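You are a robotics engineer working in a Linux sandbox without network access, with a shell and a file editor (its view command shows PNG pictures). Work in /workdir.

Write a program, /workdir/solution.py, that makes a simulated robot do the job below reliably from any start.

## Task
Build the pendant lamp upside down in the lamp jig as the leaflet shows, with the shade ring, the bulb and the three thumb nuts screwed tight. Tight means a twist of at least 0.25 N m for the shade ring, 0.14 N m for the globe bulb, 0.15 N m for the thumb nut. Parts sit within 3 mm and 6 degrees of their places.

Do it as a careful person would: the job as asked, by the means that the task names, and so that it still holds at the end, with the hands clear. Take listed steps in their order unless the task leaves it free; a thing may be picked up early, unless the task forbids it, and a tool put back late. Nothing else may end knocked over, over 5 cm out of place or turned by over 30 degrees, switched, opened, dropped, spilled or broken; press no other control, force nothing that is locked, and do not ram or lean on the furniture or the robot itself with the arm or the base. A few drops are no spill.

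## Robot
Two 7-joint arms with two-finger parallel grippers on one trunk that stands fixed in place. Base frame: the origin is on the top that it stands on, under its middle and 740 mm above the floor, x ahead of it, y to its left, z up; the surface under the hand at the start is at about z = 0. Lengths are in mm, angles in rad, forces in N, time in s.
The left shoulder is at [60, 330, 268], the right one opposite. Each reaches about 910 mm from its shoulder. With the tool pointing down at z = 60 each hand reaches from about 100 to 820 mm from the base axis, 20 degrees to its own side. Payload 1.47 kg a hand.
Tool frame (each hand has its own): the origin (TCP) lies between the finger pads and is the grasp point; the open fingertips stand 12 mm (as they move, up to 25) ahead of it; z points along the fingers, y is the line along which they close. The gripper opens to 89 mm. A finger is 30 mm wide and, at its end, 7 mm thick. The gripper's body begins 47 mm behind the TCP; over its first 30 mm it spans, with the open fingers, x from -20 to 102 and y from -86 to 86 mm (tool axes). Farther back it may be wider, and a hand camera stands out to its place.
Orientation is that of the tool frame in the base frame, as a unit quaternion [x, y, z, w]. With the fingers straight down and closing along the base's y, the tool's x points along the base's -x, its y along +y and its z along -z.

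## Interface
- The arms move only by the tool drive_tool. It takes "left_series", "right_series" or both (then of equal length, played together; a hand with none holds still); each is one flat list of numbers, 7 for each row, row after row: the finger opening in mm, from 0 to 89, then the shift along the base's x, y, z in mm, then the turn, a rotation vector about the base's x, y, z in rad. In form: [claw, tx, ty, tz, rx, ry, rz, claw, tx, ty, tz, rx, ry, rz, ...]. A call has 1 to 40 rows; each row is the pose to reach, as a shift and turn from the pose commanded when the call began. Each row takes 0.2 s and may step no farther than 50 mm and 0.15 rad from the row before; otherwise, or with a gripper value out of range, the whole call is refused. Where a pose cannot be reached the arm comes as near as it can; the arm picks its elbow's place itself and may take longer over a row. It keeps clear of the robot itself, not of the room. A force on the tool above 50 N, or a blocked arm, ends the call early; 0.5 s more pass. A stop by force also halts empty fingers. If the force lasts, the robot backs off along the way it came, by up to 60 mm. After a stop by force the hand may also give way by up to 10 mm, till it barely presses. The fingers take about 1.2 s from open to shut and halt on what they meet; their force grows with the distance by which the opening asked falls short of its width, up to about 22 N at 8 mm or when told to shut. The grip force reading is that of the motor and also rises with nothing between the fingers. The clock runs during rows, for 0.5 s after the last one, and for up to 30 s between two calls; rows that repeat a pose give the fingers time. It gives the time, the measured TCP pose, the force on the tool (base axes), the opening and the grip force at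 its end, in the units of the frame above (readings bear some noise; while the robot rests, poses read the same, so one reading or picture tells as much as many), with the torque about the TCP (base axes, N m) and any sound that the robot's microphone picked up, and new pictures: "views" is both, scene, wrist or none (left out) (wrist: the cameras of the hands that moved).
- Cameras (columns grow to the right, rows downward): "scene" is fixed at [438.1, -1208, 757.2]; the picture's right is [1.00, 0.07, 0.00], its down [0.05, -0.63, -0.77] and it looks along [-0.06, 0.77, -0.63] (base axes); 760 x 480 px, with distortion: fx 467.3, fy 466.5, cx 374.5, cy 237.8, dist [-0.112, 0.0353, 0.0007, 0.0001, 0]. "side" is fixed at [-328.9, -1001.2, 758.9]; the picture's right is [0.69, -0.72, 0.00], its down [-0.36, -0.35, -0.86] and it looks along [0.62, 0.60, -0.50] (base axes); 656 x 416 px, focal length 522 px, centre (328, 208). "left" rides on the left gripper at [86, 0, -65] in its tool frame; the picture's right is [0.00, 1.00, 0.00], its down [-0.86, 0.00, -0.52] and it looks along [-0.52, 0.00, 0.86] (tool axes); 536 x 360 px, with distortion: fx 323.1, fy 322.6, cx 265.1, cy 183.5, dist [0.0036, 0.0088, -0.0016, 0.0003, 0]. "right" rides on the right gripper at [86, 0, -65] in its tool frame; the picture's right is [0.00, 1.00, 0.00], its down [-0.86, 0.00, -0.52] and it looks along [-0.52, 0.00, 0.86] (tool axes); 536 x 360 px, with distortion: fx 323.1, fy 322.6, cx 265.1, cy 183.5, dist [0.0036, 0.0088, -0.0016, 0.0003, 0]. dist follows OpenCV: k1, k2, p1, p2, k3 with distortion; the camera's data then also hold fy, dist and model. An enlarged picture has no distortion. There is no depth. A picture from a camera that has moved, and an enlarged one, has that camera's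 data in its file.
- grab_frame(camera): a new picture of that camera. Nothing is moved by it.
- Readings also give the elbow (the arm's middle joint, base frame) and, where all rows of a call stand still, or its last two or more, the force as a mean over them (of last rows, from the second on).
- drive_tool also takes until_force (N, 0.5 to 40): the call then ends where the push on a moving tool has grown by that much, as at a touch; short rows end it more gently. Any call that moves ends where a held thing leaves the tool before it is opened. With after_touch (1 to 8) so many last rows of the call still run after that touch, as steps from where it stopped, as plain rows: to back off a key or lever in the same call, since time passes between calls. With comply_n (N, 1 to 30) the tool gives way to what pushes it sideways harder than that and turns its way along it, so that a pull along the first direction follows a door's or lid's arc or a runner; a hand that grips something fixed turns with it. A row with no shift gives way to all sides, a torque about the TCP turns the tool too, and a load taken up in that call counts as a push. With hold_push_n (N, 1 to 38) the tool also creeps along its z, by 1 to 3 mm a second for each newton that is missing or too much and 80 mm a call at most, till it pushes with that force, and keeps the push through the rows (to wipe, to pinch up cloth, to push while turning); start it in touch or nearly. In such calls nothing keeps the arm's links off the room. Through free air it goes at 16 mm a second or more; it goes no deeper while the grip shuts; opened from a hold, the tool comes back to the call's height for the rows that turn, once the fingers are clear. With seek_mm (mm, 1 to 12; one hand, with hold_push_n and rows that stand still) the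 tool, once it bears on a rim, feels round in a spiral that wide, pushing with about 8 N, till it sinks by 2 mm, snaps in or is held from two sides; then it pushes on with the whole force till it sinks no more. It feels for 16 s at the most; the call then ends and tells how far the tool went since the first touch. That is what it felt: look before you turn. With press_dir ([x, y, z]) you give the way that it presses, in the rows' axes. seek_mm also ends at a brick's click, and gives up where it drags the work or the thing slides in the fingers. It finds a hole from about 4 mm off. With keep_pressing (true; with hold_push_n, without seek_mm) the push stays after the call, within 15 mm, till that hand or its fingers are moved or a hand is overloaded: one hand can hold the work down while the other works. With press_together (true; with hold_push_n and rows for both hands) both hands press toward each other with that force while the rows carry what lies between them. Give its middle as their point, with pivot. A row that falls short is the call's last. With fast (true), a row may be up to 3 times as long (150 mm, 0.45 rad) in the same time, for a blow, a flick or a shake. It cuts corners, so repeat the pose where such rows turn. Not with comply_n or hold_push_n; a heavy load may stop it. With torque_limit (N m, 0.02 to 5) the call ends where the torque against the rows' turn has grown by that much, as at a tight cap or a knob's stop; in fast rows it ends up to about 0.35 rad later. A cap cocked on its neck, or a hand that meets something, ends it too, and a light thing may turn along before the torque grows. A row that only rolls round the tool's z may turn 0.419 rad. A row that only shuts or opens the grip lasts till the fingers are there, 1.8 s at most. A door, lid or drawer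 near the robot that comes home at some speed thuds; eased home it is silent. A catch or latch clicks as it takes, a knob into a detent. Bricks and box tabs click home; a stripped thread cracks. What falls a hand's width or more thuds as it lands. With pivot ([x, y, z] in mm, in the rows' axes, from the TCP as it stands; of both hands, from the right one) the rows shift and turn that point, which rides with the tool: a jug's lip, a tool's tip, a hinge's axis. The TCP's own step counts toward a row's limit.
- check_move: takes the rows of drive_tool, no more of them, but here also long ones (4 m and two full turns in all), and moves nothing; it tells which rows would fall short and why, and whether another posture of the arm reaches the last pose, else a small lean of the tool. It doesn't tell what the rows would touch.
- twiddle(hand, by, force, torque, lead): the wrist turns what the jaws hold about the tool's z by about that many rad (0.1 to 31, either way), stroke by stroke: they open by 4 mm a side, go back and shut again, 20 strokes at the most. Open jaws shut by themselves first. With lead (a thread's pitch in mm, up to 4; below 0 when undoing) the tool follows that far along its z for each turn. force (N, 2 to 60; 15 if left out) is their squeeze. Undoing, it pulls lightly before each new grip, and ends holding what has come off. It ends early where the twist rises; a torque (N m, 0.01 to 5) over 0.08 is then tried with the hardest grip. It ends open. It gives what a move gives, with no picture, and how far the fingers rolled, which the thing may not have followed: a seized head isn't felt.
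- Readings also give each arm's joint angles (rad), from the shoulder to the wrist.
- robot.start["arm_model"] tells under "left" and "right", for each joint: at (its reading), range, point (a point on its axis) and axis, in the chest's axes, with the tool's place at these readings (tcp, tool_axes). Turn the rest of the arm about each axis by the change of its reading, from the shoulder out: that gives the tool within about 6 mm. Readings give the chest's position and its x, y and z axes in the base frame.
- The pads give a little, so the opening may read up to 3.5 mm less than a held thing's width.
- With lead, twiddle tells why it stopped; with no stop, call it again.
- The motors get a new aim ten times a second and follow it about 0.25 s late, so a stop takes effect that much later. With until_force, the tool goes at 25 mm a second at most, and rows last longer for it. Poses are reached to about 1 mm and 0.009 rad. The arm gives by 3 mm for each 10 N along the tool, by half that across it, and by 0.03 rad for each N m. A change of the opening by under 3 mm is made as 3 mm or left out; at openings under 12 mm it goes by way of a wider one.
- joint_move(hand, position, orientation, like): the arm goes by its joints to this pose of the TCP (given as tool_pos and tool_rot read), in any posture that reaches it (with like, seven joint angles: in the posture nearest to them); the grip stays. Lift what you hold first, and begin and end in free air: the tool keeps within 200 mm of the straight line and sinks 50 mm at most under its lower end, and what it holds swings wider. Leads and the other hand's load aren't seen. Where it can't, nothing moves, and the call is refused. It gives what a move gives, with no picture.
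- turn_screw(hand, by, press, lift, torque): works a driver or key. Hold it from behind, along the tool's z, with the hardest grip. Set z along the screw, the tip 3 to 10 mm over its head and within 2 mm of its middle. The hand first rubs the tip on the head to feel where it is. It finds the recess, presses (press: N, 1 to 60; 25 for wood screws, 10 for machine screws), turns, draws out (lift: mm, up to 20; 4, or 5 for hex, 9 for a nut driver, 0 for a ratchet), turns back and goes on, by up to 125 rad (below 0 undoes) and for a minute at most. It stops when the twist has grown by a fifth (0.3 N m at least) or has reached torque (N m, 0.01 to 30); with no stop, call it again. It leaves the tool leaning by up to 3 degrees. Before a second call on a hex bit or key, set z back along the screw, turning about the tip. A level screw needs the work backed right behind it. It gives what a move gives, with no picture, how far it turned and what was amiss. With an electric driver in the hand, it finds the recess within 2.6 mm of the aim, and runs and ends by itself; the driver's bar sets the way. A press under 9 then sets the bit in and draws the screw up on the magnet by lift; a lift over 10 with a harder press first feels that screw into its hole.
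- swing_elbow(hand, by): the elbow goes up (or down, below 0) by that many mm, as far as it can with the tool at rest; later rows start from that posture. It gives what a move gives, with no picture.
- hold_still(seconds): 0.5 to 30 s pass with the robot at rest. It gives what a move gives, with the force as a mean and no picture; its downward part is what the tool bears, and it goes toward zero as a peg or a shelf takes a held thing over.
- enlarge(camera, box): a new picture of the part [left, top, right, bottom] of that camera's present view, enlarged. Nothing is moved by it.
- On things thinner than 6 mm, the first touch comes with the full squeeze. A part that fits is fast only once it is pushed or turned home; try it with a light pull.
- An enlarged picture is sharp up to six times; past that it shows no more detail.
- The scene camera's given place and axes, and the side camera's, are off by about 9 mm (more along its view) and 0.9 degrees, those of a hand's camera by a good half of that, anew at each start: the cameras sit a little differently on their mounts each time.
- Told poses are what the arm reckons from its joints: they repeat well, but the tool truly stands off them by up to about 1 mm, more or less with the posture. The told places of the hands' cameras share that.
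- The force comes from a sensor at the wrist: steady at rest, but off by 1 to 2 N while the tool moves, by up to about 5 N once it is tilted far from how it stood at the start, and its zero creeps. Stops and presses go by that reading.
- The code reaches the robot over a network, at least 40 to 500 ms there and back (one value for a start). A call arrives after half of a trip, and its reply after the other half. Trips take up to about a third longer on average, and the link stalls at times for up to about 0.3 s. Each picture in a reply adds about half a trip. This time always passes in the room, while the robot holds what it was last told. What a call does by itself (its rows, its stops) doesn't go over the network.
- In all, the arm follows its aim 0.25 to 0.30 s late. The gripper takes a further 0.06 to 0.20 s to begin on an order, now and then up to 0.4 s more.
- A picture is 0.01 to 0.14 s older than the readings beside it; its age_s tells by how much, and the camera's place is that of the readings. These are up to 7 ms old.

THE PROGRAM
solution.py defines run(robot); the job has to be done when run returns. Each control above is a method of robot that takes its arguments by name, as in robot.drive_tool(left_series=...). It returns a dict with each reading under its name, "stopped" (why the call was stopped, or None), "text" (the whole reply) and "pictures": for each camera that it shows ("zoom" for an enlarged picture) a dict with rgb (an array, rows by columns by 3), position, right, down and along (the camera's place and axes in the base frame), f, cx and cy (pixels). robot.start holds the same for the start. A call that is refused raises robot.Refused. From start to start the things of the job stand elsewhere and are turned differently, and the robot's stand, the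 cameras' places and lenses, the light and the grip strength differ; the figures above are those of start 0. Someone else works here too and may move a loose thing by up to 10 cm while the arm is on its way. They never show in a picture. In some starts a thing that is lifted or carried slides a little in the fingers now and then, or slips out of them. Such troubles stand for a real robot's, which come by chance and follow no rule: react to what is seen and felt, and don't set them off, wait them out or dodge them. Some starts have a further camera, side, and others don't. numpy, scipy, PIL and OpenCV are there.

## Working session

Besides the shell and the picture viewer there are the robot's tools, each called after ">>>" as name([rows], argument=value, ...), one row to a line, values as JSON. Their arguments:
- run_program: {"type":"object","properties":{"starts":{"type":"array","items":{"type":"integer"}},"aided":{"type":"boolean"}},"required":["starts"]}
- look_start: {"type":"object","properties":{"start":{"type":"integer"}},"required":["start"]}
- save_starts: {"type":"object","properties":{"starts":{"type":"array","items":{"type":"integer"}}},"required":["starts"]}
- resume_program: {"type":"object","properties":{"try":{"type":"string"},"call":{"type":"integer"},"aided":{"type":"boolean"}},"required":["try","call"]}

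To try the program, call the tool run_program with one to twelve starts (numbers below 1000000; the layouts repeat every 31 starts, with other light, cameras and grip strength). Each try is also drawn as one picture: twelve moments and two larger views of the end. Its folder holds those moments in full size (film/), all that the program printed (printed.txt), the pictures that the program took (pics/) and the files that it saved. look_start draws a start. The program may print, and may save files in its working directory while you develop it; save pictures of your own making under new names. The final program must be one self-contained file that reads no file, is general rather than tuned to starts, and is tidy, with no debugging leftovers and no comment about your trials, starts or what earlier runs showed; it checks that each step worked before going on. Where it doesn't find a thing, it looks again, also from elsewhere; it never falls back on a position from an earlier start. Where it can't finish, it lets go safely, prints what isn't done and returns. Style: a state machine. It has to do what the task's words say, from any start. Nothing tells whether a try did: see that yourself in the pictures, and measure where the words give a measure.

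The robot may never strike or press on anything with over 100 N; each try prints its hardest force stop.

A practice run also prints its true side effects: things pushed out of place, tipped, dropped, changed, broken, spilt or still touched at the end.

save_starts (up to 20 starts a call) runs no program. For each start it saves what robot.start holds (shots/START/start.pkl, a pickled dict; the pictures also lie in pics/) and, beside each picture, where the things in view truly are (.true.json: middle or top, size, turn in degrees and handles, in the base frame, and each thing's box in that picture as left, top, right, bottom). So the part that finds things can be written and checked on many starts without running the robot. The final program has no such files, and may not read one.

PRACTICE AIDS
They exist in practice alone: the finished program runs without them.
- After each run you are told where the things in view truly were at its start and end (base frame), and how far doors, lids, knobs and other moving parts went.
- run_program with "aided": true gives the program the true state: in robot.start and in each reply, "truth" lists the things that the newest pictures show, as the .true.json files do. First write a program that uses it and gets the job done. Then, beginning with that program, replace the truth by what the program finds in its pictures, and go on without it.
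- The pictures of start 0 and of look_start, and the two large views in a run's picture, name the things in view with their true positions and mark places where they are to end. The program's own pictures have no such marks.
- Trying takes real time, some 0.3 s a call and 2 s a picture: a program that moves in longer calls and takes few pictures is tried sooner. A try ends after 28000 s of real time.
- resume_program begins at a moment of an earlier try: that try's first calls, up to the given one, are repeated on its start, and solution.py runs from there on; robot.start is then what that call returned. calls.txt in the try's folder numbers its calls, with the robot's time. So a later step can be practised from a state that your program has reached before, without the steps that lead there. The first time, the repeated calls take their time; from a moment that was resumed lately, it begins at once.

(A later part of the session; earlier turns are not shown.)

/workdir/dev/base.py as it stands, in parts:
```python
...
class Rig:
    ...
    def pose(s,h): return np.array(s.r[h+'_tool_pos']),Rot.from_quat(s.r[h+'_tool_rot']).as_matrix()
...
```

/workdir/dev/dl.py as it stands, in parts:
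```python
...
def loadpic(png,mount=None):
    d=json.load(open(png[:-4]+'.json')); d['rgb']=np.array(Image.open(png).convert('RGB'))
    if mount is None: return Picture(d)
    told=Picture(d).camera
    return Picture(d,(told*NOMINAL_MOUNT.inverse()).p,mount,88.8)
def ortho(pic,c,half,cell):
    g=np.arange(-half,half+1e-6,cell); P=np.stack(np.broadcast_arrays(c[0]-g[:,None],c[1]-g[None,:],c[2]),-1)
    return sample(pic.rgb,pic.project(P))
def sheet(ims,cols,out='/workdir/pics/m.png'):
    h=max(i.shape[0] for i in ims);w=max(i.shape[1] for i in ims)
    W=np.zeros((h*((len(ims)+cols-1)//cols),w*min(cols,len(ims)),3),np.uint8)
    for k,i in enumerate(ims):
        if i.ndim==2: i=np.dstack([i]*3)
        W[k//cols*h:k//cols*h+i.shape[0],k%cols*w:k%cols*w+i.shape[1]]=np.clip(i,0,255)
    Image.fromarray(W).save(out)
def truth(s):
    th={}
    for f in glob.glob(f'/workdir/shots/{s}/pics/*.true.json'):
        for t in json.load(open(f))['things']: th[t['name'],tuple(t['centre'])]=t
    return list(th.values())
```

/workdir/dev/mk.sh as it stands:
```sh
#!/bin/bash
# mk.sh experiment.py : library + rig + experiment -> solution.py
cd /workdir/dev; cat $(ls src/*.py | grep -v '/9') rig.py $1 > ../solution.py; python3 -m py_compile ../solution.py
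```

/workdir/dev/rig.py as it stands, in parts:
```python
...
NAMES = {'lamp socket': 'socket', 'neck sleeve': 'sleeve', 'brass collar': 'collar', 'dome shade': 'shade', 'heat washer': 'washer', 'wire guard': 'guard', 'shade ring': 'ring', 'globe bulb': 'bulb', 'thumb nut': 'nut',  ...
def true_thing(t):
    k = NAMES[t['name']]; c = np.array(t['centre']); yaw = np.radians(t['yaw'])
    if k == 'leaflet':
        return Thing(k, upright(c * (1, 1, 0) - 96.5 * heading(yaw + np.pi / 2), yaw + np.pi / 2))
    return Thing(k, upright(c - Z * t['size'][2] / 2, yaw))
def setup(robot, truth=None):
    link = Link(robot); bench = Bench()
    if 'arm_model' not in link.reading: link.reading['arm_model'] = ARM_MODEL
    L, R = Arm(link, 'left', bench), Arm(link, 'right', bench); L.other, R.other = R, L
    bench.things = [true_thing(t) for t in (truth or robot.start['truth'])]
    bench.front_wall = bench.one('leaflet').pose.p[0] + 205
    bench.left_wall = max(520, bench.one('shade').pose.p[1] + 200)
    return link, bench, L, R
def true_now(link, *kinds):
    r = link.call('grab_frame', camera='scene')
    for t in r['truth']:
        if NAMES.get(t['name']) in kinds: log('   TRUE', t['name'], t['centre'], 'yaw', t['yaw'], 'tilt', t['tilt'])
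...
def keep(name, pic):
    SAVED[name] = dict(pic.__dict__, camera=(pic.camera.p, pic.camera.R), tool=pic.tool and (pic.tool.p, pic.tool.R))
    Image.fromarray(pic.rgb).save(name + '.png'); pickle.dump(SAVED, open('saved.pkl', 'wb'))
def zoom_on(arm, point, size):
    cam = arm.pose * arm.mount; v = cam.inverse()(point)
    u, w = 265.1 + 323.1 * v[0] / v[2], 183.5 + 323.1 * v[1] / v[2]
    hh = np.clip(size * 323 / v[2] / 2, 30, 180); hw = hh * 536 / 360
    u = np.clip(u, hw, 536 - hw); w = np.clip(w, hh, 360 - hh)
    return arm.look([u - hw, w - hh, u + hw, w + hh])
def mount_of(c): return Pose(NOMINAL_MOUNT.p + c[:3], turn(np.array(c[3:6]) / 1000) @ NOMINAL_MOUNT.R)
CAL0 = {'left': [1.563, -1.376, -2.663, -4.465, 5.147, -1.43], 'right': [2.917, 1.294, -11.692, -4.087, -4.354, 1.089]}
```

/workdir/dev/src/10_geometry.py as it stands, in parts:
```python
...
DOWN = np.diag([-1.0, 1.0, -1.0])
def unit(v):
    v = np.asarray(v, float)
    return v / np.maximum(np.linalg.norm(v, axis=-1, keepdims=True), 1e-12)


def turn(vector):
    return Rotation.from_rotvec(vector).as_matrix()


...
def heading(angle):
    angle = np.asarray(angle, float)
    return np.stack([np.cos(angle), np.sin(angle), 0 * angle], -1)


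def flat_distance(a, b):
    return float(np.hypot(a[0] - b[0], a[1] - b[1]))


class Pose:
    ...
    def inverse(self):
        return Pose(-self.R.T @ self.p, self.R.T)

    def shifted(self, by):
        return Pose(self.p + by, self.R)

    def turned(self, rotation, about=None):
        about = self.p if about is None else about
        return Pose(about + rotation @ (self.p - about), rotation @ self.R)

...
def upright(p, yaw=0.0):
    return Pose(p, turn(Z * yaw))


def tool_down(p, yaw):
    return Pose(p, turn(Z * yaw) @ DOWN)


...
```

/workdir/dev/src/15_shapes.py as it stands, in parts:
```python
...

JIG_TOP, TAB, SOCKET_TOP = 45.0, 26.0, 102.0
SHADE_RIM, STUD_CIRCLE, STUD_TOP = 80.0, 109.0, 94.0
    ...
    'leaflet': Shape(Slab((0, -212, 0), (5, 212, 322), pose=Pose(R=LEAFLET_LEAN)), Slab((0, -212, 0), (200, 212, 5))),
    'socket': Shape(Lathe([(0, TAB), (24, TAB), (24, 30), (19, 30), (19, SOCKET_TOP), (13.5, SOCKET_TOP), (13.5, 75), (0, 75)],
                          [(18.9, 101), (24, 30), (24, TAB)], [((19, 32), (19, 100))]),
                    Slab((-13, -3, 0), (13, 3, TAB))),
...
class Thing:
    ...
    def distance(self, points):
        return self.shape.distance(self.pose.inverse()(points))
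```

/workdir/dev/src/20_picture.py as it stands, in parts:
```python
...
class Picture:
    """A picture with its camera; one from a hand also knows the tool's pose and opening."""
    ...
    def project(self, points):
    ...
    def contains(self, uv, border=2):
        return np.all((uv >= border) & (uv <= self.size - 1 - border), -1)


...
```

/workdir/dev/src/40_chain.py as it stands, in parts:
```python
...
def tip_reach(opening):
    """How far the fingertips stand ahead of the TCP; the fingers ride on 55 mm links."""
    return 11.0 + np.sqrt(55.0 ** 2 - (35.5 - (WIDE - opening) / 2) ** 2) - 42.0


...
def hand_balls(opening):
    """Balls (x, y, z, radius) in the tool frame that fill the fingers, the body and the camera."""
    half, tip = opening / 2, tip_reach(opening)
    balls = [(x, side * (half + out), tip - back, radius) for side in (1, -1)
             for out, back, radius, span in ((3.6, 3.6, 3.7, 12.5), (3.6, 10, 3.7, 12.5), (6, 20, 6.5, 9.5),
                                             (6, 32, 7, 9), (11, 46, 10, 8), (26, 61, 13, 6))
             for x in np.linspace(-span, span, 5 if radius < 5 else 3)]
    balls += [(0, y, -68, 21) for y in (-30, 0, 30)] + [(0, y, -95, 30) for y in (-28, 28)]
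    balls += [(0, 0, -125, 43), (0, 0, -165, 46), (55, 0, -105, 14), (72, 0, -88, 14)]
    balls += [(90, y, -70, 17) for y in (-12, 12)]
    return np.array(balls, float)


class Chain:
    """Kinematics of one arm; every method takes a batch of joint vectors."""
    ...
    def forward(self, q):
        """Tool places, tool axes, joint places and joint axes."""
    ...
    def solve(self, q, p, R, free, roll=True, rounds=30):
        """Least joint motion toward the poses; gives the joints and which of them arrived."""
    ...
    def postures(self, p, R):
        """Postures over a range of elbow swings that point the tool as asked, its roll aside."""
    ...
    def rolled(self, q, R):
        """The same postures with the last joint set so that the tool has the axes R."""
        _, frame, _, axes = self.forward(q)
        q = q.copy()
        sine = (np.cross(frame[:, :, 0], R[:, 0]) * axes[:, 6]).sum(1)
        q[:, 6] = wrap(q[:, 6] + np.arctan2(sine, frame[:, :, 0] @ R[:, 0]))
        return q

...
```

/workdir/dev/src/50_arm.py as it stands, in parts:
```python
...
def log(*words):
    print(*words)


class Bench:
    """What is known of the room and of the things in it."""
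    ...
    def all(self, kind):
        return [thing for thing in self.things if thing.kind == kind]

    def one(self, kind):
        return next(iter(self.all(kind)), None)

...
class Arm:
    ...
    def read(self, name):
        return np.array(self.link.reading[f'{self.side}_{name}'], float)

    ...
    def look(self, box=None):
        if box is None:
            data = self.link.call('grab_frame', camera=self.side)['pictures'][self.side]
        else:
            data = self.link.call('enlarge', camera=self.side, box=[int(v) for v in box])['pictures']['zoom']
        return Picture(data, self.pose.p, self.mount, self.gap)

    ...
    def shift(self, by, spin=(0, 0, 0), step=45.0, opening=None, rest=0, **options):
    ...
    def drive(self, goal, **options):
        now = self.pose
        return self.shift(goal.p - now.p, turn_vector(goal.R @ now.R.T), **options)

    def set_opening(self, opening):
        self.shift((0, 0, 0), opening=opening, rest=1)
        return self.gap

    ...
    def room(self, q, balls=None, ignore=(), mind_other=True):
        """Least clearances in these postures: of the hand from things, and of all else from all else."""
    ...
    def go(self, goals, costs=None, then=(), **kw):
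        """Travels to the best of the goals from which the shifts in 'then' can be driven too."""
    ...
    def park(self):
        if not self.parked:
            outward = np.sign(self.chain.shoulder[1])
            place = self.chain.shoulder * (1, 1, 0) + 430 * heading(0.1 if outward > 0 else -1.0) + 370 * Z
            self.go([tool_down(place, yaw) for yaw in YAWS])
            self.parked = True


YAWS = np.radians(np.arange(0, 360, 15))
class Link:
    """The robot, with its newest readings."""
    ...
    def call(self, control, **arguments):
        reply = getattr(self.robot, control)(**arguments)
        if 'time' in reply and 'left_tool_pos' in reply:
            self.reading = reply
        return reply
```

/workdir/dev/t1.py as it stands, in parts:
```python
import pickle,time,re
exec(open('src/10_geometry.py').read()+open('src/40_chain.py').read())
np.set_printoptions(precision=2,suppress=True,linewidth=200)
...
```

View /workdir/pics/m.png

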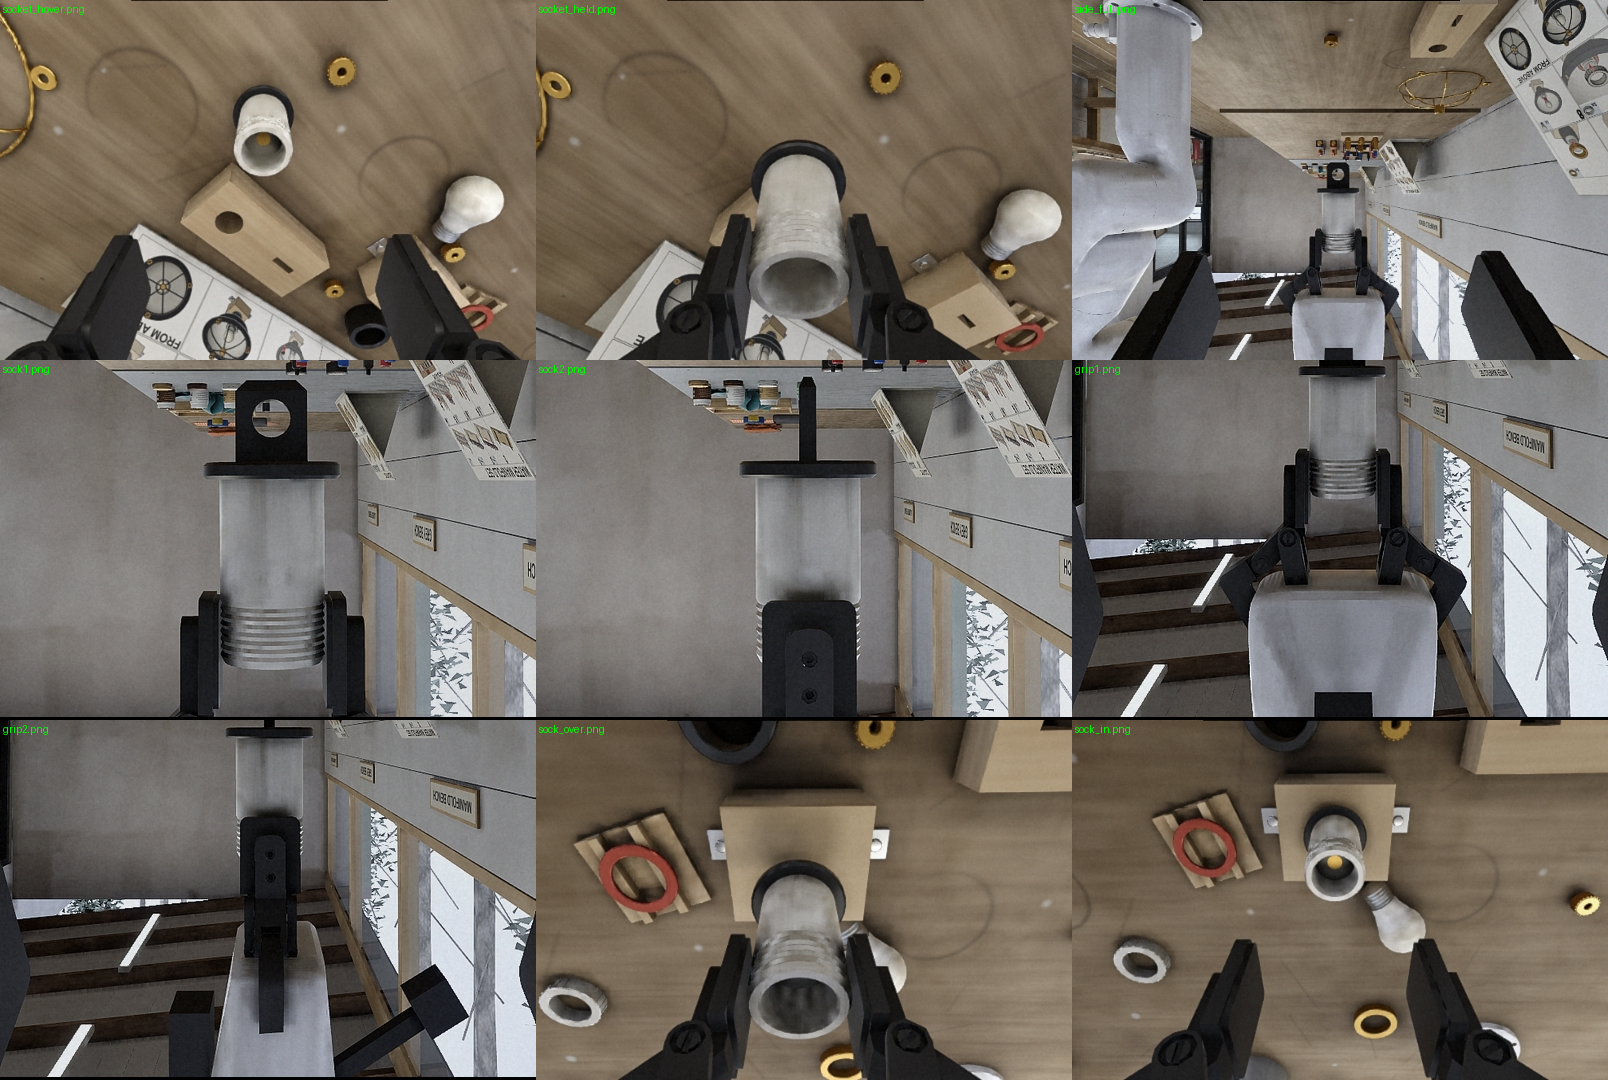

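```bash
cd /workdir/dev; cat > g2.py <<'EOF'
exec(open('dl.py').read())
S=pickle.load(open('../runs/008_start0/saved.pkl','rb'))
def P(n):
    p=Picture.__new__(Picture); p.__dict__.update(S[n]); p.camera=Pose(*S[n]['camera']); return p
def onplane(p,uv,y):
    uv=np.array(uv,float); r=np.c_[(uv-p.centre)/p.focal,np.ones(len(uv))]@p.camera.R.T
    return p.camera.p+r*((y-p.camera.p[1])/r[:,1:2])
tool=tool_down((330,-230.1,330.4),np.pi)
p=P('grip2')
for y in(-230,-212):
  print(y); print(tool.inverse()(onplane(p,[(400,267),(434,245),(468,293),(435,319),(170,271),(213,271),(169,292),(213,292),(335,335),(240,208),(312,208),(213,356),(333,356),(243,99),(298,99)],y)).round(1).tolist())
p=P('sock1'); tool=tool_down((330,-230.1,330.4),1.5*np.pi)
print(tool.inverse()(onplane(p,[(236,30),(307,30),(245,20),(298,20),(204,104),(339,104),(204,114),(219,150),(324,150),(222,250),(222,300),(270,58)],-230)).round(1).tolist())
EOF
python3 g2.py; sed -n 1,16p ../lay.txt | cut -c1-400 | head -20; python3 - <<'EOF'
import json
for t in json.load(open('/workdir/shots/0/pics/'+sorted(f for f in __import__('os').listdir('/workdir/shots/0/pics') if f.endswith('scene.true.json'))[0]))['things']: print({k:v for k,v in t.items() if k!='box'})
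EOF
```

```text
-230
[[73.0, -0.1, -72.3], [92.2, -0.1, -60.1], [110.9, -0.1, -86.7], [92.3, -0.1, -101.0], [-56.0, -0.1, -74.3], [-31.9, -0.1, -74.3], [-56.5, -0.1, -85.9], [-31.9, -0.1, -85.9], [36.4, -0.1, -109.8], [-16.7, -0.1, -39.3], [23.8, -0.1, -39.4], [-31.8, -0.1, -121.2], [35.2, -0.1, -121.3], [-14.9, -0.1, 21.7], [16.2, -0.1, 21.6]]
-212
[[69.5, -18.1, -65.5], [87.7, -18.1, -53.9], [105.6, -18.1, -79.3], [87.9, -18.1, -92.9], [-53.3, -18.1, -67.4], [-30.3, -18.1, -67.4], [-53.8, -18.1, -78.5], [-30.3, -18.1, -78.5], [34.6, -18.1, -101.2], [-15.9, -18.1, -34.2], [22.6, -18.1, -34.2], [-30.3, -18.1, -112.1], [33.5, -18.1, -112.2], [-14.2, -18.1, 23.9], [15.4, -18.1, 23.9]]
[[0.1, -12.9, 100.4], [0.1, 13.0, 100.4], [0.1, -9.6, 104.1], [0.1, 9.7, 104.0], [0.1, -24.5, 73.5], [0.1, 24.5, 73.4], [0.1, -24.5, 69.9], [0.1, -19.1, 56.8], [0.1, 19.0, 56.7], [0.1, -18.0, 20.7], [0.1, -18.0, 2.7], [0.1, -0.5, 90.2]]
START 0 ['scene', 'right', 'left', 'side'] L [461.6, 30.3, 354.6] R [488.8, -440.7, 328.2] chest [-0.0, 0.0, 267.9] [1.0, 0.0004, 0.0] scene [  438.1 -1208.    757.2]
    brass collar [132.0, -182.0, 6.0] [58.0, 58.0, 12.0] -63.0 0 si sc ri le 
    dome shade [530.0, 261.0, 47.0] [240.0, 236.0, 94.0] -130.0 0 si sc ri le 
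    globe bulb [311.0, -187.0, 20.0] [46.0, 46.0, 84.0] 36.0 79 si sc ri le 
    heat washer [384.0, -11.0, 17.0] [56.0, 56.0, 4.0] -72.0 0 si sc ri le 
    lamp leaflet [663.0, -188.0, 133.0] [420.0, 193.0, 265.0] -87.0 0 si sc ri le 
    lamp socket [387.0, -407.0, 51.0] [48.0, 48.0, 102.0] -43.0 0 si sc ri le 
    neck sleeve [492.0, -92.0, 16.0] [54.0, 54.0, 32.0] -145.0 0 si sc ri le 
    shade ring [241.0, 95.0, 7.0] [56.0, 56.0, 14.0] -123.0 0 si sc ri le 
    socket block [485.0, -310.0, 19.0] [150.0, 70.0, 38.0] -90.0 0 si sc ri le 
    thumb nut [319.0, -385.0, 8.0] [22.0, 22.0, 16.0] 21.0 0 si sc ri le 
    thumb nut [345.0, -131.0, 8.0] [22.0, 22.0, 16.0] 23.0 0 si sc ri le 
    thumb nut [483.0, -176.0, 8.0] [22.0, 22.0, 16.0] 51.0 0 si sc ri le 
    washer rest [384.0, -11.0, 8.0] [75.0, 75.0, 15.0] -72.0 0 si sc ri le 
    wire guard [572.0, -631.0, 34.0] [212.0, 221.0, 70.0] 39.0 0 si sc ri le 
START 1 ['scene', 'right', 'left', 'side'] L [390.6, 29.6, 299.7] R [246.9, -683.9, 265.5] chest [0.1, -0.1, 268.3] [1.0, 0.0, 0.0] scene [ 335.3 -265.9 1304. ]
{'name': 'lamp socket', 'centre': [387.0, -407.0, 51.0], 'size': [48.0, 48.0, 102.0], 'yaw': -43.0, 'tilt': 0, 'foot_top_z': [0.0, 102.0]}
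{'name': 'neck sleeve', 'centre': [492.0, -92.0, 16.0], 'size': [54.0, 54.0, 32.0], 'yaw': -145.0, 'tilt': 0, 'foot_top_z': [0.0, 32.0]}
{'name': 'brass collar', 'centre': [132.0, -182.0, 6.0], 'size': [58.0, 58.0, 12.0], 'yaw': -63.0, 'tilt': 0, 'foot_top_z': [0.0, 12.0]}
{'name': 'dome shade', 'centre': [530.0, 261.0, 47.0], 'size': [240.0, 236.0, 94.0], 'yaw': -130.0, 'tilt': 0, 'foot_top_z': [0.0, 94.0]}
{'name': 'heat washer', 'centre': [384.0, -11.0, 17.0], 'size': [56.0, 56.0, 4.0], 'yaw': -72.0, 'tilt': 0, 'foot_top_z': [15.0, 19.0]}
{'name': 'wire guard', 'centre': [572.0, -631.0, 34.0], 'size': [212.0, 221.0, 70.0], 'yaw': 39.0, 'tilt': 0, 'foot_top_z': [-1.0, 69.0]}
{'name': 'shade ring', 'centre': [241.0, 95.0, 7.0], 'size': [56.0, 56.0, 14.0], 'yaw': -123.0, 'tilt': 0, 'foot_top_z': [0.0, 14.0]}
{'name': 'globe bulb', 'centre': [311.0, -187.0, 20.0], 'size': [46.0, 46.0, 84.0], 'yaw': 36.0, 'tilt': 79, 'foot_top_z': [-11.0, 50.0]}
{'name': 'thumb nut', 'centre': [345.0, -131.0, 8.0], 'size': [22.0, 22.0, 16.0], 'yaw': 23.0, 'tilt': 0, 'foot_top_z': [0.0, 16.0]}
{'name': 'thumb nut', 'centre': [319.0, -385.0, 8.0], 'size': [22.0, 22.0, 16.0], 'yaw': 21.0, 'tilt': 0, 'foot_top_z': [0.0, 16.0]}
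{'name': 'thumb nut', 'centre': [483.0, -176.0, 8.0], 'size': [22.0, 22.0, 16.0], 'yaw': 51.0, 'tilt': 0, 'foot_top_z': [0.0, 16.0]}
{'name': 'socket block', 'centre': [485.0, -310.0, 19.0], 'size': [150.0, 70.0, 38.0], 'yaw': -90.0, 'tilt': 0, 'foot_top_z': [0.0, 38.0]}
{'name': 'washer rest', 'centre': [384.0, -11.0, 8.0], 'size': [75.0, 75.0, 15.0], 'yaw': -72.0, 'tilt': 0, 'foot_top_z': [0.0, 15.0]}
{'name': 'lamp leaflet', 'centre': [663.0, -188.0, 133.0], 'size': [420.0, 193.0, 265.0], 'yaw': -87.0, 'tilt': 0, 'foot_top_z': [0.0, 265.0]}
```

```bash
cd /workdir/dev; python3 - <<'EOF'
import re
s=open('src/15_shapes.py').read()
s=s.replace("45.0, 26.0, 102.0","45.0, 30.0, 102.0").replace("(24, TAB), (24, 30), (19, 30)","(24.3, TAB), (24.3, 34), (19, 34)").replace("(24, 30), (24, TAB)], [((19, 32), (19, 100))]","(24.3, 33.5), (24.3, TAB)], [((19, 36), (19, 80))]")
open('src/15_shapes.py','w').write(s)
s=open('src/40_chain.py').read()
s=s.replace("(55, 0, -105, 14), (72, 0, -88, 14)]","(55, 0, -100, 10), (72, 0, -88, 10), (-43, 0, -92, 19)]").replace("balls += [(90, y, -70, 17) for y in (-12, 12)]","balls += [(x, y, z, 13) for y in (-9, 9) for x, z in ((86, -67), (93, -80))]")
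open('src/40_chain.py','w').write(s)
EOF
cat > e5.py <<'EOF'
def run(robot):
    link,bench,L,R=setup(robot)
    for a in(L,R): a.mount=mount_of(CAL0[a.side])
    J=np.array([405,-129.7,0]); bench.things.append(Thing('jig',upright(J,np.pi/2)))
    def pick(a,t,tipz,w,yaws=YAWS,at=None,extra=16):
        log('PICK',t.kind); a.other.park()
        c=t.pose.p if at is None else np.array(at)
        p=np.r_[c[:2],tipz+tip_reach(w)]
        balls=hand_balls(w+extra); costs=[]
        for y in yaws:
            d=(bench.distance(tool_down(p,y)(balls[:,:3]),(t,bench.one('rest')) if t.kind=='washer' else (t,))-balls[:,3]).min(); costs.append(max(0,15-d)/3 if d>1 else np.inf)
        goal=a.go([tool_down(p+Z*90,y) for y in yaws],costs,then=[-Z*90])
        a.drive(goal.shifted(-Z*80),opening=w+extra); a.drive(goal.shifted(-Z*90),rest=1)
        a.set_opening(max(0,w-9)); a.load=t; a.grasp=a.pose.inverse()*t.pose
        a.shift(Z*60,rest=3)
    def over(a,p,down,yaws=YAWS):
        g=a.grasp.inverse(); goal=a.go([upright(p+Z*20,y)*g for y in yaws],then=[-Z*(down+20)]) if np.hypot(*a.grasp.p[:2])<5 else None
        a.drive(goal.shifted(-Z*20),rest=1); a.drive(goal.shifted(-Z*20)); return goal
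    def release(a,w,up=70):
        a.load.pose=a.pose*a.grasp; log('   believed',a.load.pose.p); a.load=None; a.set_opening(w+14); a.shift(Z*up)
    s=bench.one('socket'); pick(R,s,80,38,[s.pose.yaw+np.pi/2,s.pose.yaw-np.pi/2])
    over(R,J+Z*53,40,(np.pi/2,-np.pi/2)); R.shift(-Z*42,step=5,until_force=5); release(R,38)
    for a,k,tip,w,seat in((R,'sleeve',12,54,49),(L,'collar',2,58,81)):
        pick(a,bench.one(k),tip,w); over(a,J+Z*123,123-seat); a.shift(-Z*(126-seat),step=5,until_force=5); release(a,w)
    true_now(link,'socket','sleeve','collar')
    def move(a,t,tip,w,to):
        pick(a,t,tip,w); over(a,np.r_[to,10],12); a.shift(-Z*13,step=3,until_force=3); release(a,w)
    move(L,bench.one('washer'),14.2,56,(330,90))
    for t,to in zip([n for n in bench.all('nut') if flat_distance(n.pose.p,J)<190],((250,-330),(300,-310))): move(R,t,3,22,to)
    true_now(link,'washer','nut')
    sh=bench.one('shade'); R.park()
    # look at the shade from the side for its profile
    L.go([tool_down(sh.pose.p+(-60,0,260),y) for y in YAWS]); keep('shade_top',L.look())
    L.go([Pose(sh.pose.p+(-170,-170,140),turn(Z*np.pi/4)@turn(Y*-1.2)@turn(Z*np.pi)@DOWN)]); keep('shade_side',zoom_on(L,sh.pose.p+Z*45,200))
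EOF
./mk.sh e5.py
```

```text
(no output)
```

>>> run_program(starts=[0], aided=true)

```text
start 0: the program crashed; ended at 40 s after 31 calls; force stops 0; side effects: none; picture: runs/009_start0/film.png
truly, at the start (base frame, mm): lamp socket middle [387.0, -407.0, 51.0], turned -43.0 degrees; neck sleeve middle [492.0, -92.0, 16.0], turned -145.0 degrees; brass collar middle [132.0, -182.0, 6.0], turned -63.0 degrees; dome shade middle [530.0, 261.0, 47.0], turned -130.0 degrees; heat washer middle [384.0, -11.0, 17.0], turned -72.0 degrees; wire guard middle [572.0, -631.0, 34.0], turned 39.0 degrees; shade ring middle [241.0, 95.0, 7.0], turned -123.0 degrees; globe bulb middle [311.0, -187.0, 20.0], turned 36.0 degrees; thumb nut middle [345.0, -131.0, 8.0], turned 23.0 degrees; thumb nut middle [319.0, -385.0, 8.0], turned 21.0 degrees; thumb nut middle [483.0, -176.0, 8.0], turned 51.0 degrees; socket block middle [485.0, -310.0, 19.0], turned -90.0 degrees; washer rest middle [384.0, -11.0, 8.0], turned -72.0 degrees; lamp leaflet middle [663.0, -188.0, 133.0], turned -87.0 degrees
truly, at the end (base frame, mm): lamp socket middle [406.0, -130.0, 66.0], turned 90.0 degrees; neck sleeve middle [405.0, -130.0, 67.0], turned -149.0 degrees; brass collar middle [132.0, -182.0, 6.0], turned -63.0 degrees; dome shade middle [530.0, 261.0, 47.0], turned -130.0 degrees; heat washer middle [384.0, -11.0, 17.0], turned -72.0 degrees; wire guard middle [572.0, -631.0, 34.0], turned 39.0 degrees; shade ring middle [241.0, 95.0, 7.0], turned -123.0 degrees; globe bulb middle [311.0, -187.0, 20.0], turned 36.0 degrees; thumb nut middle [345.0, -131.0, 8.0], turned 23.0 degrees; thumb nut middle [319.0, -385.0, 8.0], turned 21.0 degrees; thumb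 nut middle [483.0, -176.0, 8.0], turned 51.0 degrees
Traceback (most recent call last):
  File "solution.py", line 731, in run
    pick(a,bench.one(k),tip,w); over(a,J+Z*123,123-seat); a.shift(-Z*(126-seat),step=5,until_force=5); release(a,w)
    ~~~~^^^^^^^^^^^^^^^^^^^^^^
  File "solution.py", line 719, in pick
    goal=a.go([tool_down(p+Z*90,y) for y in yaws],costs,then=[-Z*90])
  File "solution.py", line 633, in go
    raise Trouble(f'the {self.side} hand finds no way to {goals[0].p.round()}')
<run_path>.Trouble: the left hand finds no way to [ 132. -182.  112.]
```

```bash
cd /workdir/dev; tail -22 ../runs/009_start0/log.txt | cut -c1-190; cat > fake.py <<'EOF'
# kinematic stand-in for the robot (planning checks only)
class FakeRefused(Exception): pass
class Fake:
    Refused=FakeRefused
    def __init__(s,start):
        s.start=pickle.load(open(f'/workdir/shots/{start}/start.pkl','rb')); s.r=dict(s.start)
        chest=Pose(s.r['chest position'],np.array(s.r['chest axes']).T)
        s.ch={h:Chain(s.r['arm_model'][h],chest) for h in('left','right')}; s.q={h:np.array(s.r[h+'_joint angles']) for h in s.ch}; s.t=0; s.watch=None
        for h in s.ch: s.put(h,s.q[h])
    def put(s,h,q):
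        s.q[h]=q; p,R,_,_=s.ch[h].forward(q)
        s.r[h+'_tool_pos']=p[0].round(1).tolist(); s.r[h+'_tool_rot']=Rotation.from_matrix(R[0]).as_quat().tolist(); s.r[h+'_joint angles']=q.tolist()
    def reply(s,dt): s.t+=dt; return dict(s.r,time=round(s.t,1),stopped=None,text='')
    def joint_move(s,hand,position,orientation,like):
        q,ok=s.ch[hand].solve(np.array([like]),np.array(position),Rotation.from_quat(orientation).as_matrix(),list(range(7)))
        if not ok[0]: raise FakeRefused('ik')
        dt=np.abs(q[0]-s.q[hand]).max()/0.8+0.7; s.put(hand,q[0]); return s.reply(dt)
    def drive_tool(s,left_series=None,right_series=None,**kw):
        for h,ser in(('left',left_series),('right',right_series)):
            if ser is None: continue
            p,R,_,_=s.ch[h].forward(s.q[h]); rows=np.reshape(ser,(-1,7))
            for row in rows:
                q,ok=s.ch[h].solve(s.q[h][None],p[0]+row[1:4],turn(row[4:])@R[0],list(range(7)))
                if not ok[0]: print('FAKE: falls short',h,p[0]+row[1:4])
                s.put(h,q[0]); s.r[h+'_finger_gap']=min(row[0],88.8)
        return s.reply(0.2*len(rows)+0.5)
EOF
cat > t2.py <<'EOF'
exec(open('dl.py').read()); exec(open('fake.py').read())
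import os; os.chdir('/tmp'); exec(open('/workdir/dev/rig.py').read().replace('def mount_of','def mount_of2'))
link,bench,L,R=setup(Fake(0),truth(0)); R.park(); L.park()
print(R.joints,R.pose.p)
for z in(112,22):
  q=L.chain.postures(np.array([132,-182,z]),DOWN); 
  for yaw in (0,1.57,3.14,4.7):
    qq=L.chain.rolled(q,tool_down((0,0,0),yaw).R); print(z,yaw,L.room(qq,mind_other=False)[1],L.room(qq)[1])
print(q)
EOF
python3 t2.py
```

```text
PICK sleeve
  #13 20.0 joint r p[492.1,-92.9,122.4] F[-0.5,-0.3,0.1] M[0.02,-0.09,-0.01] g51.4/0.0  
  #14 21.0 drive r p[492.0,-90.8,43.6] F[-0.2,-0.7,-0.2] M[0.08,-0.04,-0.02] g69.6/0.1  
  #15 22.0 drive r p[491.8,-92.6,32.2] F[-0.4,-0.3,0.0] M[0.03,-0.06,-0.01] g69.6/0.1  
  #16 23.6 drive r p[491.8,-92.6,32.3] F[-0.5,-0.3,0.5] M[0.07,-0.02,0.0] g53.6/18.8  
  #17 25.3 drive r p[491.5,-92.2,92.8] F[0.1,-0.2,-1.4] M[0.02,0.01,-0.01] g53.6/18.8  
  #18 26.4 drive r p[491.6,-92.4,152.6] F[-0.3,0.0,-0.8] M[0.01,-0.05,0.0] g53.6/18.7  
  #19 27.7 joint r p[404.3,-130.4,175.3] F[0.0,-0.2,-0.9] M[0.03,0.0,0.0] g53.6/18.9  
  #20 28.7 drive r p[405.1,-130.3,155.1] F[0.0,-0.4,-0.7] M[0.05,0.0,-0.01] g53.6/18.8  
  #21 29.5 drive r p[405.2,-130.2,155.2] F[0.0,-0.4,-0.9] M[0.06,0.0,-0.01] g53.6/18.8  
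  #22 33.5 drive r p[404.7,-130.3,82.6] F[-0.3,-0.7,-0.3] M[0.08,-0.01,0.0] g53.6/19.0 {'until_force': 5} stopped in row 16 (right hand): the force on the tool changed by as much as was aske
   believed [ 405.02 -129.65   50.3 ]
  #23 34.9 drive r p[404.7,-130.3,82.6] F[0.0,-0.5,-0.1] M[0.08,0.01,0.0] g68.1/0.0  
  #24 36.1 drive r p[404.7,-130.0,153.4] F[-0.2,-0.4,-0.3] M[0.06,-0.03,0.0] g68.1/0.0  
PICK collar
  #25 39.4 joint r p[293.2,-691.0,369.8] F[0.3,-0.6,-0.2] M[0.08,0.04,0.0] g68.1/0.0  
refused it found no way there; nothing moved
refused it found no way there; nothing moved
refused it found no way there; nothing moved
refused it found no way there; nothing moved
refused it found no way there; nothing moved
refused it found no way there; nothing moved
[-1.   -0.16  0.    1.8   0.    1.49  2.4 ] [ 292.5 -691.8  370. ]
112 0 [-16.2  -16.2  -16.2  -16.2  -16.2  -16.2  -16.2  -16.2  -16.2  -38.16 -69.1 ] [-16.2  -16.2  -16.2  -16.2  -16.2  -16.2  -16.2  -16.2  -16.2  -38.16 -69.1 ]
112 1.57 [-34.53 -34.53 -34.54 -34.54 -34.54 -34.54 -34.54 -34.54 -34.54 -38.16 -69.1 ] [-34.53 -34.53 -34.54 -34.54 -34.54 -34.54 -34.54 -34.54 -34.54 -38.16 -69.1 ]
112 3.14 [-16.26 -16.26 -16.26 -16.27 -16.27 -16.27 -16.27 -16.27 -16.27 -38.16 -69.1 ] [-16.26 -16.26 -16.26 -16.27 -16.27 -16.27 -16.27 -16.27 -16.27 -38.16 -69.1 ]
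112 4.7 [  2.99   2.99   2.99   2.99   2.99   2.99   2.99   2.99 -12.62 -38.16 -69.1 ] [  2.99   2.99   2.99   2.99   2.99   2.99   2.99   2.99 -12.62 -38.16 -69.1 ]
22 0 [ -2.46  -2.46  -2.46  -2.45  -2.45  -2.45  -2.45 -27.84 -62.14 -64.55 -48.2 ] [ -2.46  -2.46  -2.46  -2.45  -2.45  -2.45  -2.45 -27.84 -62.14 -64.55 -48.2 ]
22 1.57 [ -2.49  -2.5   -2.49  -2.49  -2.49  -2.49  -2.49 -27.84 -62.14 -64.55 -48.2 ] [ -2.49  -2.5   -2.49  -2.49  -2.49  -2.49  -2.49 -27.84 -62.14 -64.55 -48.2 ]
22 3.14 [ -2.47  -2.47  -2.47  -2.47  -2.47  -2.47  -2.47 -27.84 -62.14 -64.55 -48.2 ] [ -2.47  -2.47  -2.47  -2.47  -2.47  -2.47  -2.47 -27.84 -62.14 -64.55 -48.2 ]
22 4.7 [ -2.43  -2.43  -2.43  -2.43  -2.43  -2.43  -2.43 -27.84 -62.14 -64.55 -48.2 ] [ -2.43  -2.43  -2.43  -2.43  -2.43  -2.43  -2.43 -27.84 -62.14 -64.55 -48.2 ]
[[ 0.36  1.08  1.25  1.96 -1.19  1.12  0.  ]
 [ 0.52  0.81  1.    1.99 -0.91  0.88  0.  ]
 [ 0.72  0.64  0.75  2.02 -0.65  0.74  0.  ]
 [ 0.95  0.54  0.5   2.04 -0.41  0.66  0.  ]
 [ 1.19  0.49  0.25  2.05 -0.2   0.62  0.  ]
 [ 1.43  0.47  0.    2.05  0.    0.61  0.  ]
 [ 1.68  0.49 -0.25  2.05  0.2   0.62  0.  ]
 [ 1.92  0.54 -0.5   2.04  0.41  0.66  0.  ]
 [ 2.15  0.64 -0.75  2.02  0.65  0.74  0.  ]
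 [ 2.35  0.81 -1.    1.99  0.91  0.88  0.  ]
 [ 2.5   1.08 -1.25  1.96  1.19  1.12  0.  ]]
```

```bash
cd /workdir/dev; python3 - <<'EOF'
s=open('e5.py').read()
s=s.replace("""    for a,k,tip,w,seat in((R,'sleeve',12,54,49),(L,'collar',2,58,81)):
""","""    for a,k,tip,w,seat in((R,'sleeve',12,54,51),(L,'collar',2,58,83)):
        if k=='collar':
            R.park(); t=bench.one(k); away=unit((t.pose.p-R.chain.shoulder)*(1,1,0)); yaw=np.arctan2(away[1],away[0])+np.pi
            tool=tool_down(t.pose.p+Z*(5.5+tip_reach(58)),yaw).turned(turn(np.cross(Z,away)*0.25),t.pose.p+Z*5.5)
            L.go([tool.shifted(Z*80+away*30)]); L.drive(tool.shifted(Z*20),opening=74); L.drive(tool,rest=1); L.drive(tool); L.set_opening(49); L.load=t; L.grasp=L.pose.inverse()*t.pose
            L.shift(Z*60+away*40); L.drive(tool.shifted(np.array([250,-20,8])-t.pose.p)); L.shift(-Z*12,step=3,until_force=3); release(L,58)
""")
open('e5.py','w').write(s)
EOF
./mk.sh e5.py
```

```text
(no output)
```

>>> run_program(starts=[0], aided=true)

```text
start 0: the program crashed; ended at 94 s after 61 calls; force stops 0; side effects: none; picture: runs/010_start0/film.png
truly, at the start (base frame, mm): lamp socket middle [387.0, -407.0, 51.0], turned -43.0 degrees; neck sleeve middle [492.0, -92.0, 16.0], turned -145.0 degrees; brass collar middle [132.0, -182.0, 6.0], turned -63.0 degrees; dome shade middle [530.0, 261.0, 47.0], turned -130.0 degrees; heat washer middle [384.0, -11.0, 17.0], turned -72.0 degrees; wire guard middle [572.0, -631.0, 34.0], turned 39.0 degrees; shade ring middle [241.0, 95.0, 7.0], turned -123.0 degrees; globe bulb middle [311.0, -187.0, 20.0], turned 36.0 degrees; thumb nut middle [345.0, -131.0, 8.0], turned 23.0 degrees; thumb nut middle [319.0, -385.0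, 8.0], turned 21.0 degrees; thumb nut middle [483.0, -176.0, 8.0], turned 51.0 degrees; socket block middle [485.0, -310.0, 19.0], turned -90.0 degrees; washer rest middle [384.0, -11.0, 8.0], turned -72.0 degrees; lamp leaflet middle [663.0, -188.0, 133.0], turned -87.0 degrees
truly, at the end (base frame, mm): lamp socket middle [405.0, -130.0, 66.0], turned 90.0 degrees; neck sleeve middle [405.0, -130.0, 67.0], turned -146.0 degrees; brass collar middle [405.0, -130.0, 89.0], turned -59.0 degrees; dome shade middle [530.0, 261.0, 47.0], turned -130.0 degrees; heat washer middle [331.0, 89.0, 2.0], turned -77.0 degrees; wire guard middle [572.0, -631.0, 34.0], turned 39.0 degrees; shade ring middle [241.0, 95.0, 7.0], turned -123.0 degrees; globe bulb middle [311.0, -187.0, 20.0], turned 36.0 degrees; thumb nut middle [345.0, -131.0, 8.0], turned 23.0 degrees; thumb nut middle [319.0, -385.0, 8.0], turned 21.0 degrees; thumb nut middle [483.0, -176.0, 8.0], turned 51.0 degrees
Traceback (most recent call last):
  File "solution.py", line 741, in run
    for t,to in zip([n for n in bench.all('nut') if flat_distance(n.pose.p,J)<190],((250,-330),(300,-310))): move(R,t,3,22,to)
                                                                                                             ~~~~^^^^^^^^^^^^^
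  File "solution.py", line 739, in move
    pick(a,t,tip,w); over(a,np.r_[to,10],12); a.shift(-Z*13,step=3,until_force=3); release(a,w)
    ~~~~^^^^^^^^^^^
  File "solution.py", line 719, in pick
    goal=a.go([tool_down(p+Z*90,y) for y in yaws],costs,then=[-Z*90])
  File "solution.py", line 633, in go
    raise Trouble(f'the {self.side} hand finds no way to {goals[0].p.round()}')
<run_path>.Trouble: the right hand finds no way to [ 345. -131.  117.]
```

```bash
cd /workdir/dev; cat > x.py <<'EOF'
J=np.array([405,-129.7,0])
def begin(robot,state=None):
    global link,bench,L,R
    st=pickle.load(open('/workdir/shots/0/start.pkl','rb'))
    robot.start['arm_model']=st['arm_model']
    link=Link(robot); bench=Bench()
    L,R=Arm(link,'left',bench),Arm(link,'right',bench); L.other,R.other=R,L
    if state: bench.things=[Thing(k,Pose(p,Rm)) for k,p,Rm in pickle.load(open(state,'rb'))]
    else: bench.things=[true_thing(t) for t in robot.start['truth']]+[Thing('jig',upright(J,np.pi/2))]
    bench.front_wall=770
    for a in(L,R): a.mount=mount_of(CAL0[a.side])
def save(name): log('STATE',name,'after call',link.n); pickle.dump([(t.kind,t.pose.p,t.pose.R) for t in bench.things],open(name+'.pkl','wb'))
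def pick(a,t,tipz,w,yaws=YAWS,at=None,extra=16):
    log('PICK',t.kind); a.other.park()
    c=t.pose.p if at is None else np.array(at)
    p=np.r_[c[:2],tipz+tip_reach(w)]
    balls=hand_balls(w+extra); costs=[]
    for y in yaws:
        d=(bench.distance(tool_down(p,y)(balls[:,:3]),(t,bench.one('rest')) if t.kind=='washer' else (t,))-balls[:,3]).min(); costs.append(max(0,15-d)/3 if d>1 else np.inf)
    goal=a.go([tool_down(p+Z*90,y) for y in yaws],costs,then=[-Z*90])
    a.drive(goal.shifted(-Z*80),opening=w+extra); a.drive(goal.shifted(-Z*90),rest=1)
    a.set_opening(max(0,w-9)); a.load=t; a.grasp=a.pose.inverse()*t.pose
    a.shift(Z*60,rest=3)
def over(a,p,down,yaws=YAWS):
    g=a.grasp.inverse(); goal=a.go([upright(p+Z*20,y)*g for y in yaws],then=[-Z*(down+20)])
    a.drive(goal.shifted(-Z*20),rest=1); a.drive(goal.shifted(-Z*20)); return goal
def release(a,w,up=70):
    a.load.pose=a.pose*a.grasp; log('   believed',a.load.pose.p); a.load=None; a.set_opening(w+14); a.shift(Z*up)
def move(a,t,tip,w,to):
    pick(a,t,tip,w); over(a,np.r_[to,10],12,[t.pose.yaw]); a.shift(-Z*13,step=3,until_force=3); release(a,w)
def tells(*kinds):
    r=link.call('grab_frame',camera='scene')
    for t in r['truth']:
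        if NAMES.get(t['name']) in kinds: log('   TRUE',t['name'],t['centre'],'yaw',t['yaw'],'tilt',t['tilt'])
    return r['truth']
EOF
cat > e5.py <<'EOF'
def run(robot):
    begin(robot)
    move(L,bench.one('washer'),14.2,56,(330,90))
    for t,to in zip([n for n in bench.all('nut') if flat_distance(n.pose.p,J)<190],((250,-330),(300,-310))): move(R,t,3,22,to)
    s=bench.one('socket'); pick(R,s,80,38,[s.pose.yaw+np.pi/2,s.pose.yaw-np.pi/2])
    over(R,J+Z*53,40,(np.pi/2,-np.pi/2)); R.shift(-Z*42,step=5,until_force=5); release(R,38)
    for a,k,tip,w,seat in((R,'sleeve',12,54,51),(L,'collar',2,58,83)):
        if k=='collar':
            R.park(); t=bench.one(k); away=unit((t.pose.p-R.chain.shoulder)*(1,1,0)); yaw=np.arctan2(away[1],away[0])+np.pi
            tool=tool_down(t.pose.p+Z*(5.5+tip_reach(58)),yaw).turned(turn(np.cross(Z,away)*0.25),t.pose.p+Z*5.5)
            L.go([tool.shifted(Z*80+away*30)]); L.drive(tool.shifted(Z*20),opening=74); L.drive(tool,rest=1); L.drive(tool); L.set_opening(49); L.load=t; L.grasp=L.pose.inverse()*t.pose
            L.shift(Z*60+away*40); L.drive(tool.shifted(np.array([230,-20,8])-t.pose.p)); L.shift(-Z*12,step=3,until_force=3); release(L,58)
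        pick(a,bench.one(k),tip,w); over(a,J+Z*123,123-seat); a.shift(-Z*(126-seat),step=5,until_force=5); release(a,w)
    tells('socket','sleeve','collar','washer','nut')
    sh=bench.one('shade'); R.park(); L.set_opening(89); save('stack')
    L.go([tool_down(sh.pose.p+(-60,0,200),0)]); keep('shade_top',L.look())
    L.go([Pose(sh.pose.p+(-170,-170,140),turn(Z*np.pi/4)@turn(Y*-1.2)@turn(Z*np.pi)@DOWN)]); keep('shade_side',zoom_on(L,sh.pose.p+Z*45,200))
EOF
sed -i 's/rig.py \$1/rig.py $@/' mk.sh; ./mk.sh x.py e5.py
```

```text
(no output)
```

>>> run_program(starts=[0], aided=true)

```text
start 0: the program crashed; ended at 28 s after 18 calls; force stops 0; side effects: pd nut is still touched; picture: runs/011_start0/film.png
truly, at the start (base frame, mm): lamp socket middle [387.0, -407.0, 51.0], turned -43.0 degrees; neck sleeve middle [492.0, -92.0, 16.0], turned -145.0 degrees; brass collar middle [132.0, -182.0, 6.0], turned -63.0 degrees; dome shade middle [530.0, 261.0, 47.0], turned -130.0 degrees; heat washer middle [384.0, -11.0, 17.0], turned -72.0 degrees; wire guard middle [572.0, -631.0, 34.0], turned 39.0 degrees; shade ring middle [241.0, 95.0, 7.0], turned -123.0 degrees; globe bulb middle [311.0, -187.0, 20.0], turned 36.0 degrees; thumb nut middle [345.0, -131.0, 8.0], turned 23.0 degrees; thumb nut middle [319.0, -385.0, 8.0], turned 21.0 degrees; thumb nut middle [483.0, -176.0, 8.0], turned 51.0 degrees; socket block middle [485.0, -310.0, 19.0], turned -90.0 degrees; washer rest middle [384.0, -11.0, 8.0], turned -72.0 degrees; lamp leaflet middle [663.0, -188.0, 133.0], turned -87.0 degrees
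truly, at the end (base frame, mm): lamp socket middle [387.0, -407.0, 51.0], turned -43.0 degrees; neck sleeve middle [492.0, -92.0, 16.0], turned -145.0 degrees; brass collar middle [132.0, -182.0, 6.0], turned -63.0 degrees; dome shade middle [530.0, 261.0, 47.0], turned -130.0 degrees; heat washer middle [331.0, 90.0, 2.0], turned -72.0 degrees; wire guard middle [572.0, -631.0, 34.0], turned 39.0 degrees; shade ring middle [241.0, 95.0, 7.0], turned -123.0 degrees; globe bulb middle [307.0, -181.0, 20.0], turned 96.0 degrees; thumb nut middle [346.0, -131.0, 68.0], turned 23.0 degrees; thumb nut middle [319.0, -385.0, 8.0], turned 21.0 degrees; thumb nut middle [483.0, -176.0, 8.0], turned 51.0 degrees; washer rest middle [385.0, -10.0, 8.0], turned -73.0 degrees; socket block middle [485.0, -310.0, 19.0], turned -90.0 degrees; lamp leaflet middle [663.0, -188.0, 133.0], turned -87.0 degrees
Traceback (most recent call last):
  File "solution.py", line 746, in run
    for t,to in zip([n for n in bench.all('nut') if flat_distance(n.pose.p,J)<190],((250,-330),(300,-310))): move(R,t,3,22,to)
                                                                                                             ~~~~^^^^^^^^^^^^^
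  File "solution.py", line 737, in move
    pick(a,t,tip,w); over(a,np.r_[to,10],12,[t.pose.yaw]); a.shift(-Z*13,step=3,until_force=3); release(a,w)
                     ~~~~^^^^^^^^^^^^^^^^^^^^^^^^^^^^^^^^
  File "solution.py", line 732, in over
    g=a.grasp.inverse(); goal=a.go([upright(p+Z*20,y)*g for y in yaws],then=[-Z*(down+20)])
                              ~~~~^^^^^^^^^^^^^^^^^^^^^^^^^^^^^^^^^^^^^^^^^^^^^^^^^^^^^^^^^
  File "solution.py", line 633, in go
    raise Trouble(f'the {self.side} hand finds no way to {goals[0].p.round()}')
<run_path>.Trouble: the right hand finds no way to [ 249. -330.   57.]
```

```bash
cd /workdir/dev; python3 - <<'EOF'
s=open('rig.py').read()
s=s.replace("""    return Thing(k, upright(c - Z""","""    if t['tilt'] > 20:
        Rm = turn(Z * (yaw + np.pi)) @ turn(Y * np.radians(t['tilt']))
        return Thing(k, Pose(c - Rm[:, 2] * t['size'][2] / 2, Rm))
    return Thing(k, upright(c - Z""")
open('rig.py','w').write(s)
s=open('e5.py').read()
s=s.replace("((250,-330),(300,-310))","((330,-320),(290,-460))").replace("14.2,56","15.5,56")
open('e5.py','w').write(s)
EOF
./mk.sh x.py e5.py
cat > t3.py <<'EOF'
exec(open('dl.py').read())
ims=[]
for s in range(0,31):
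  for t in truth(s):
    if t['tilt']>20 and (t['name']=='lamp socket' or s<9):
        best=None
        for cam in('left','right','scene'):
            p=loadpic(glob.glob(f'/workdir/shots/{s}/pics/*_{cam}.png')[0],None)
            c=np.array(t['centre']); uv=p.project(c); 
            if p.contains(uv,30) and (cam=='scene' or uv[1]<250):
                sc=p.focal[0]/np.linalg.norm(p.camera.p-c)*abs(unit(p.camera.p-c)[2])
                if best is None or sc>best[0]: best=(sc,p)
        if best is None: continue
        im=np.ascontiguousarray(ortho(best[1],c,80,1.0)); h=heading(np.radians(t['yaw']))*60
        cv2.arrowedLine(im,(80,80),(int(80-h[1]),int(80-h[0])),(0,255,0),1); cv2.putText(im,f"{s} {t['name'][-4:]} {t['tilt']}",(2,12),0,0.4,(0,255,0)); ims.append(im)
sheet(ims,8)
EOF
python3 t3.py
```

```text
(no output)
```

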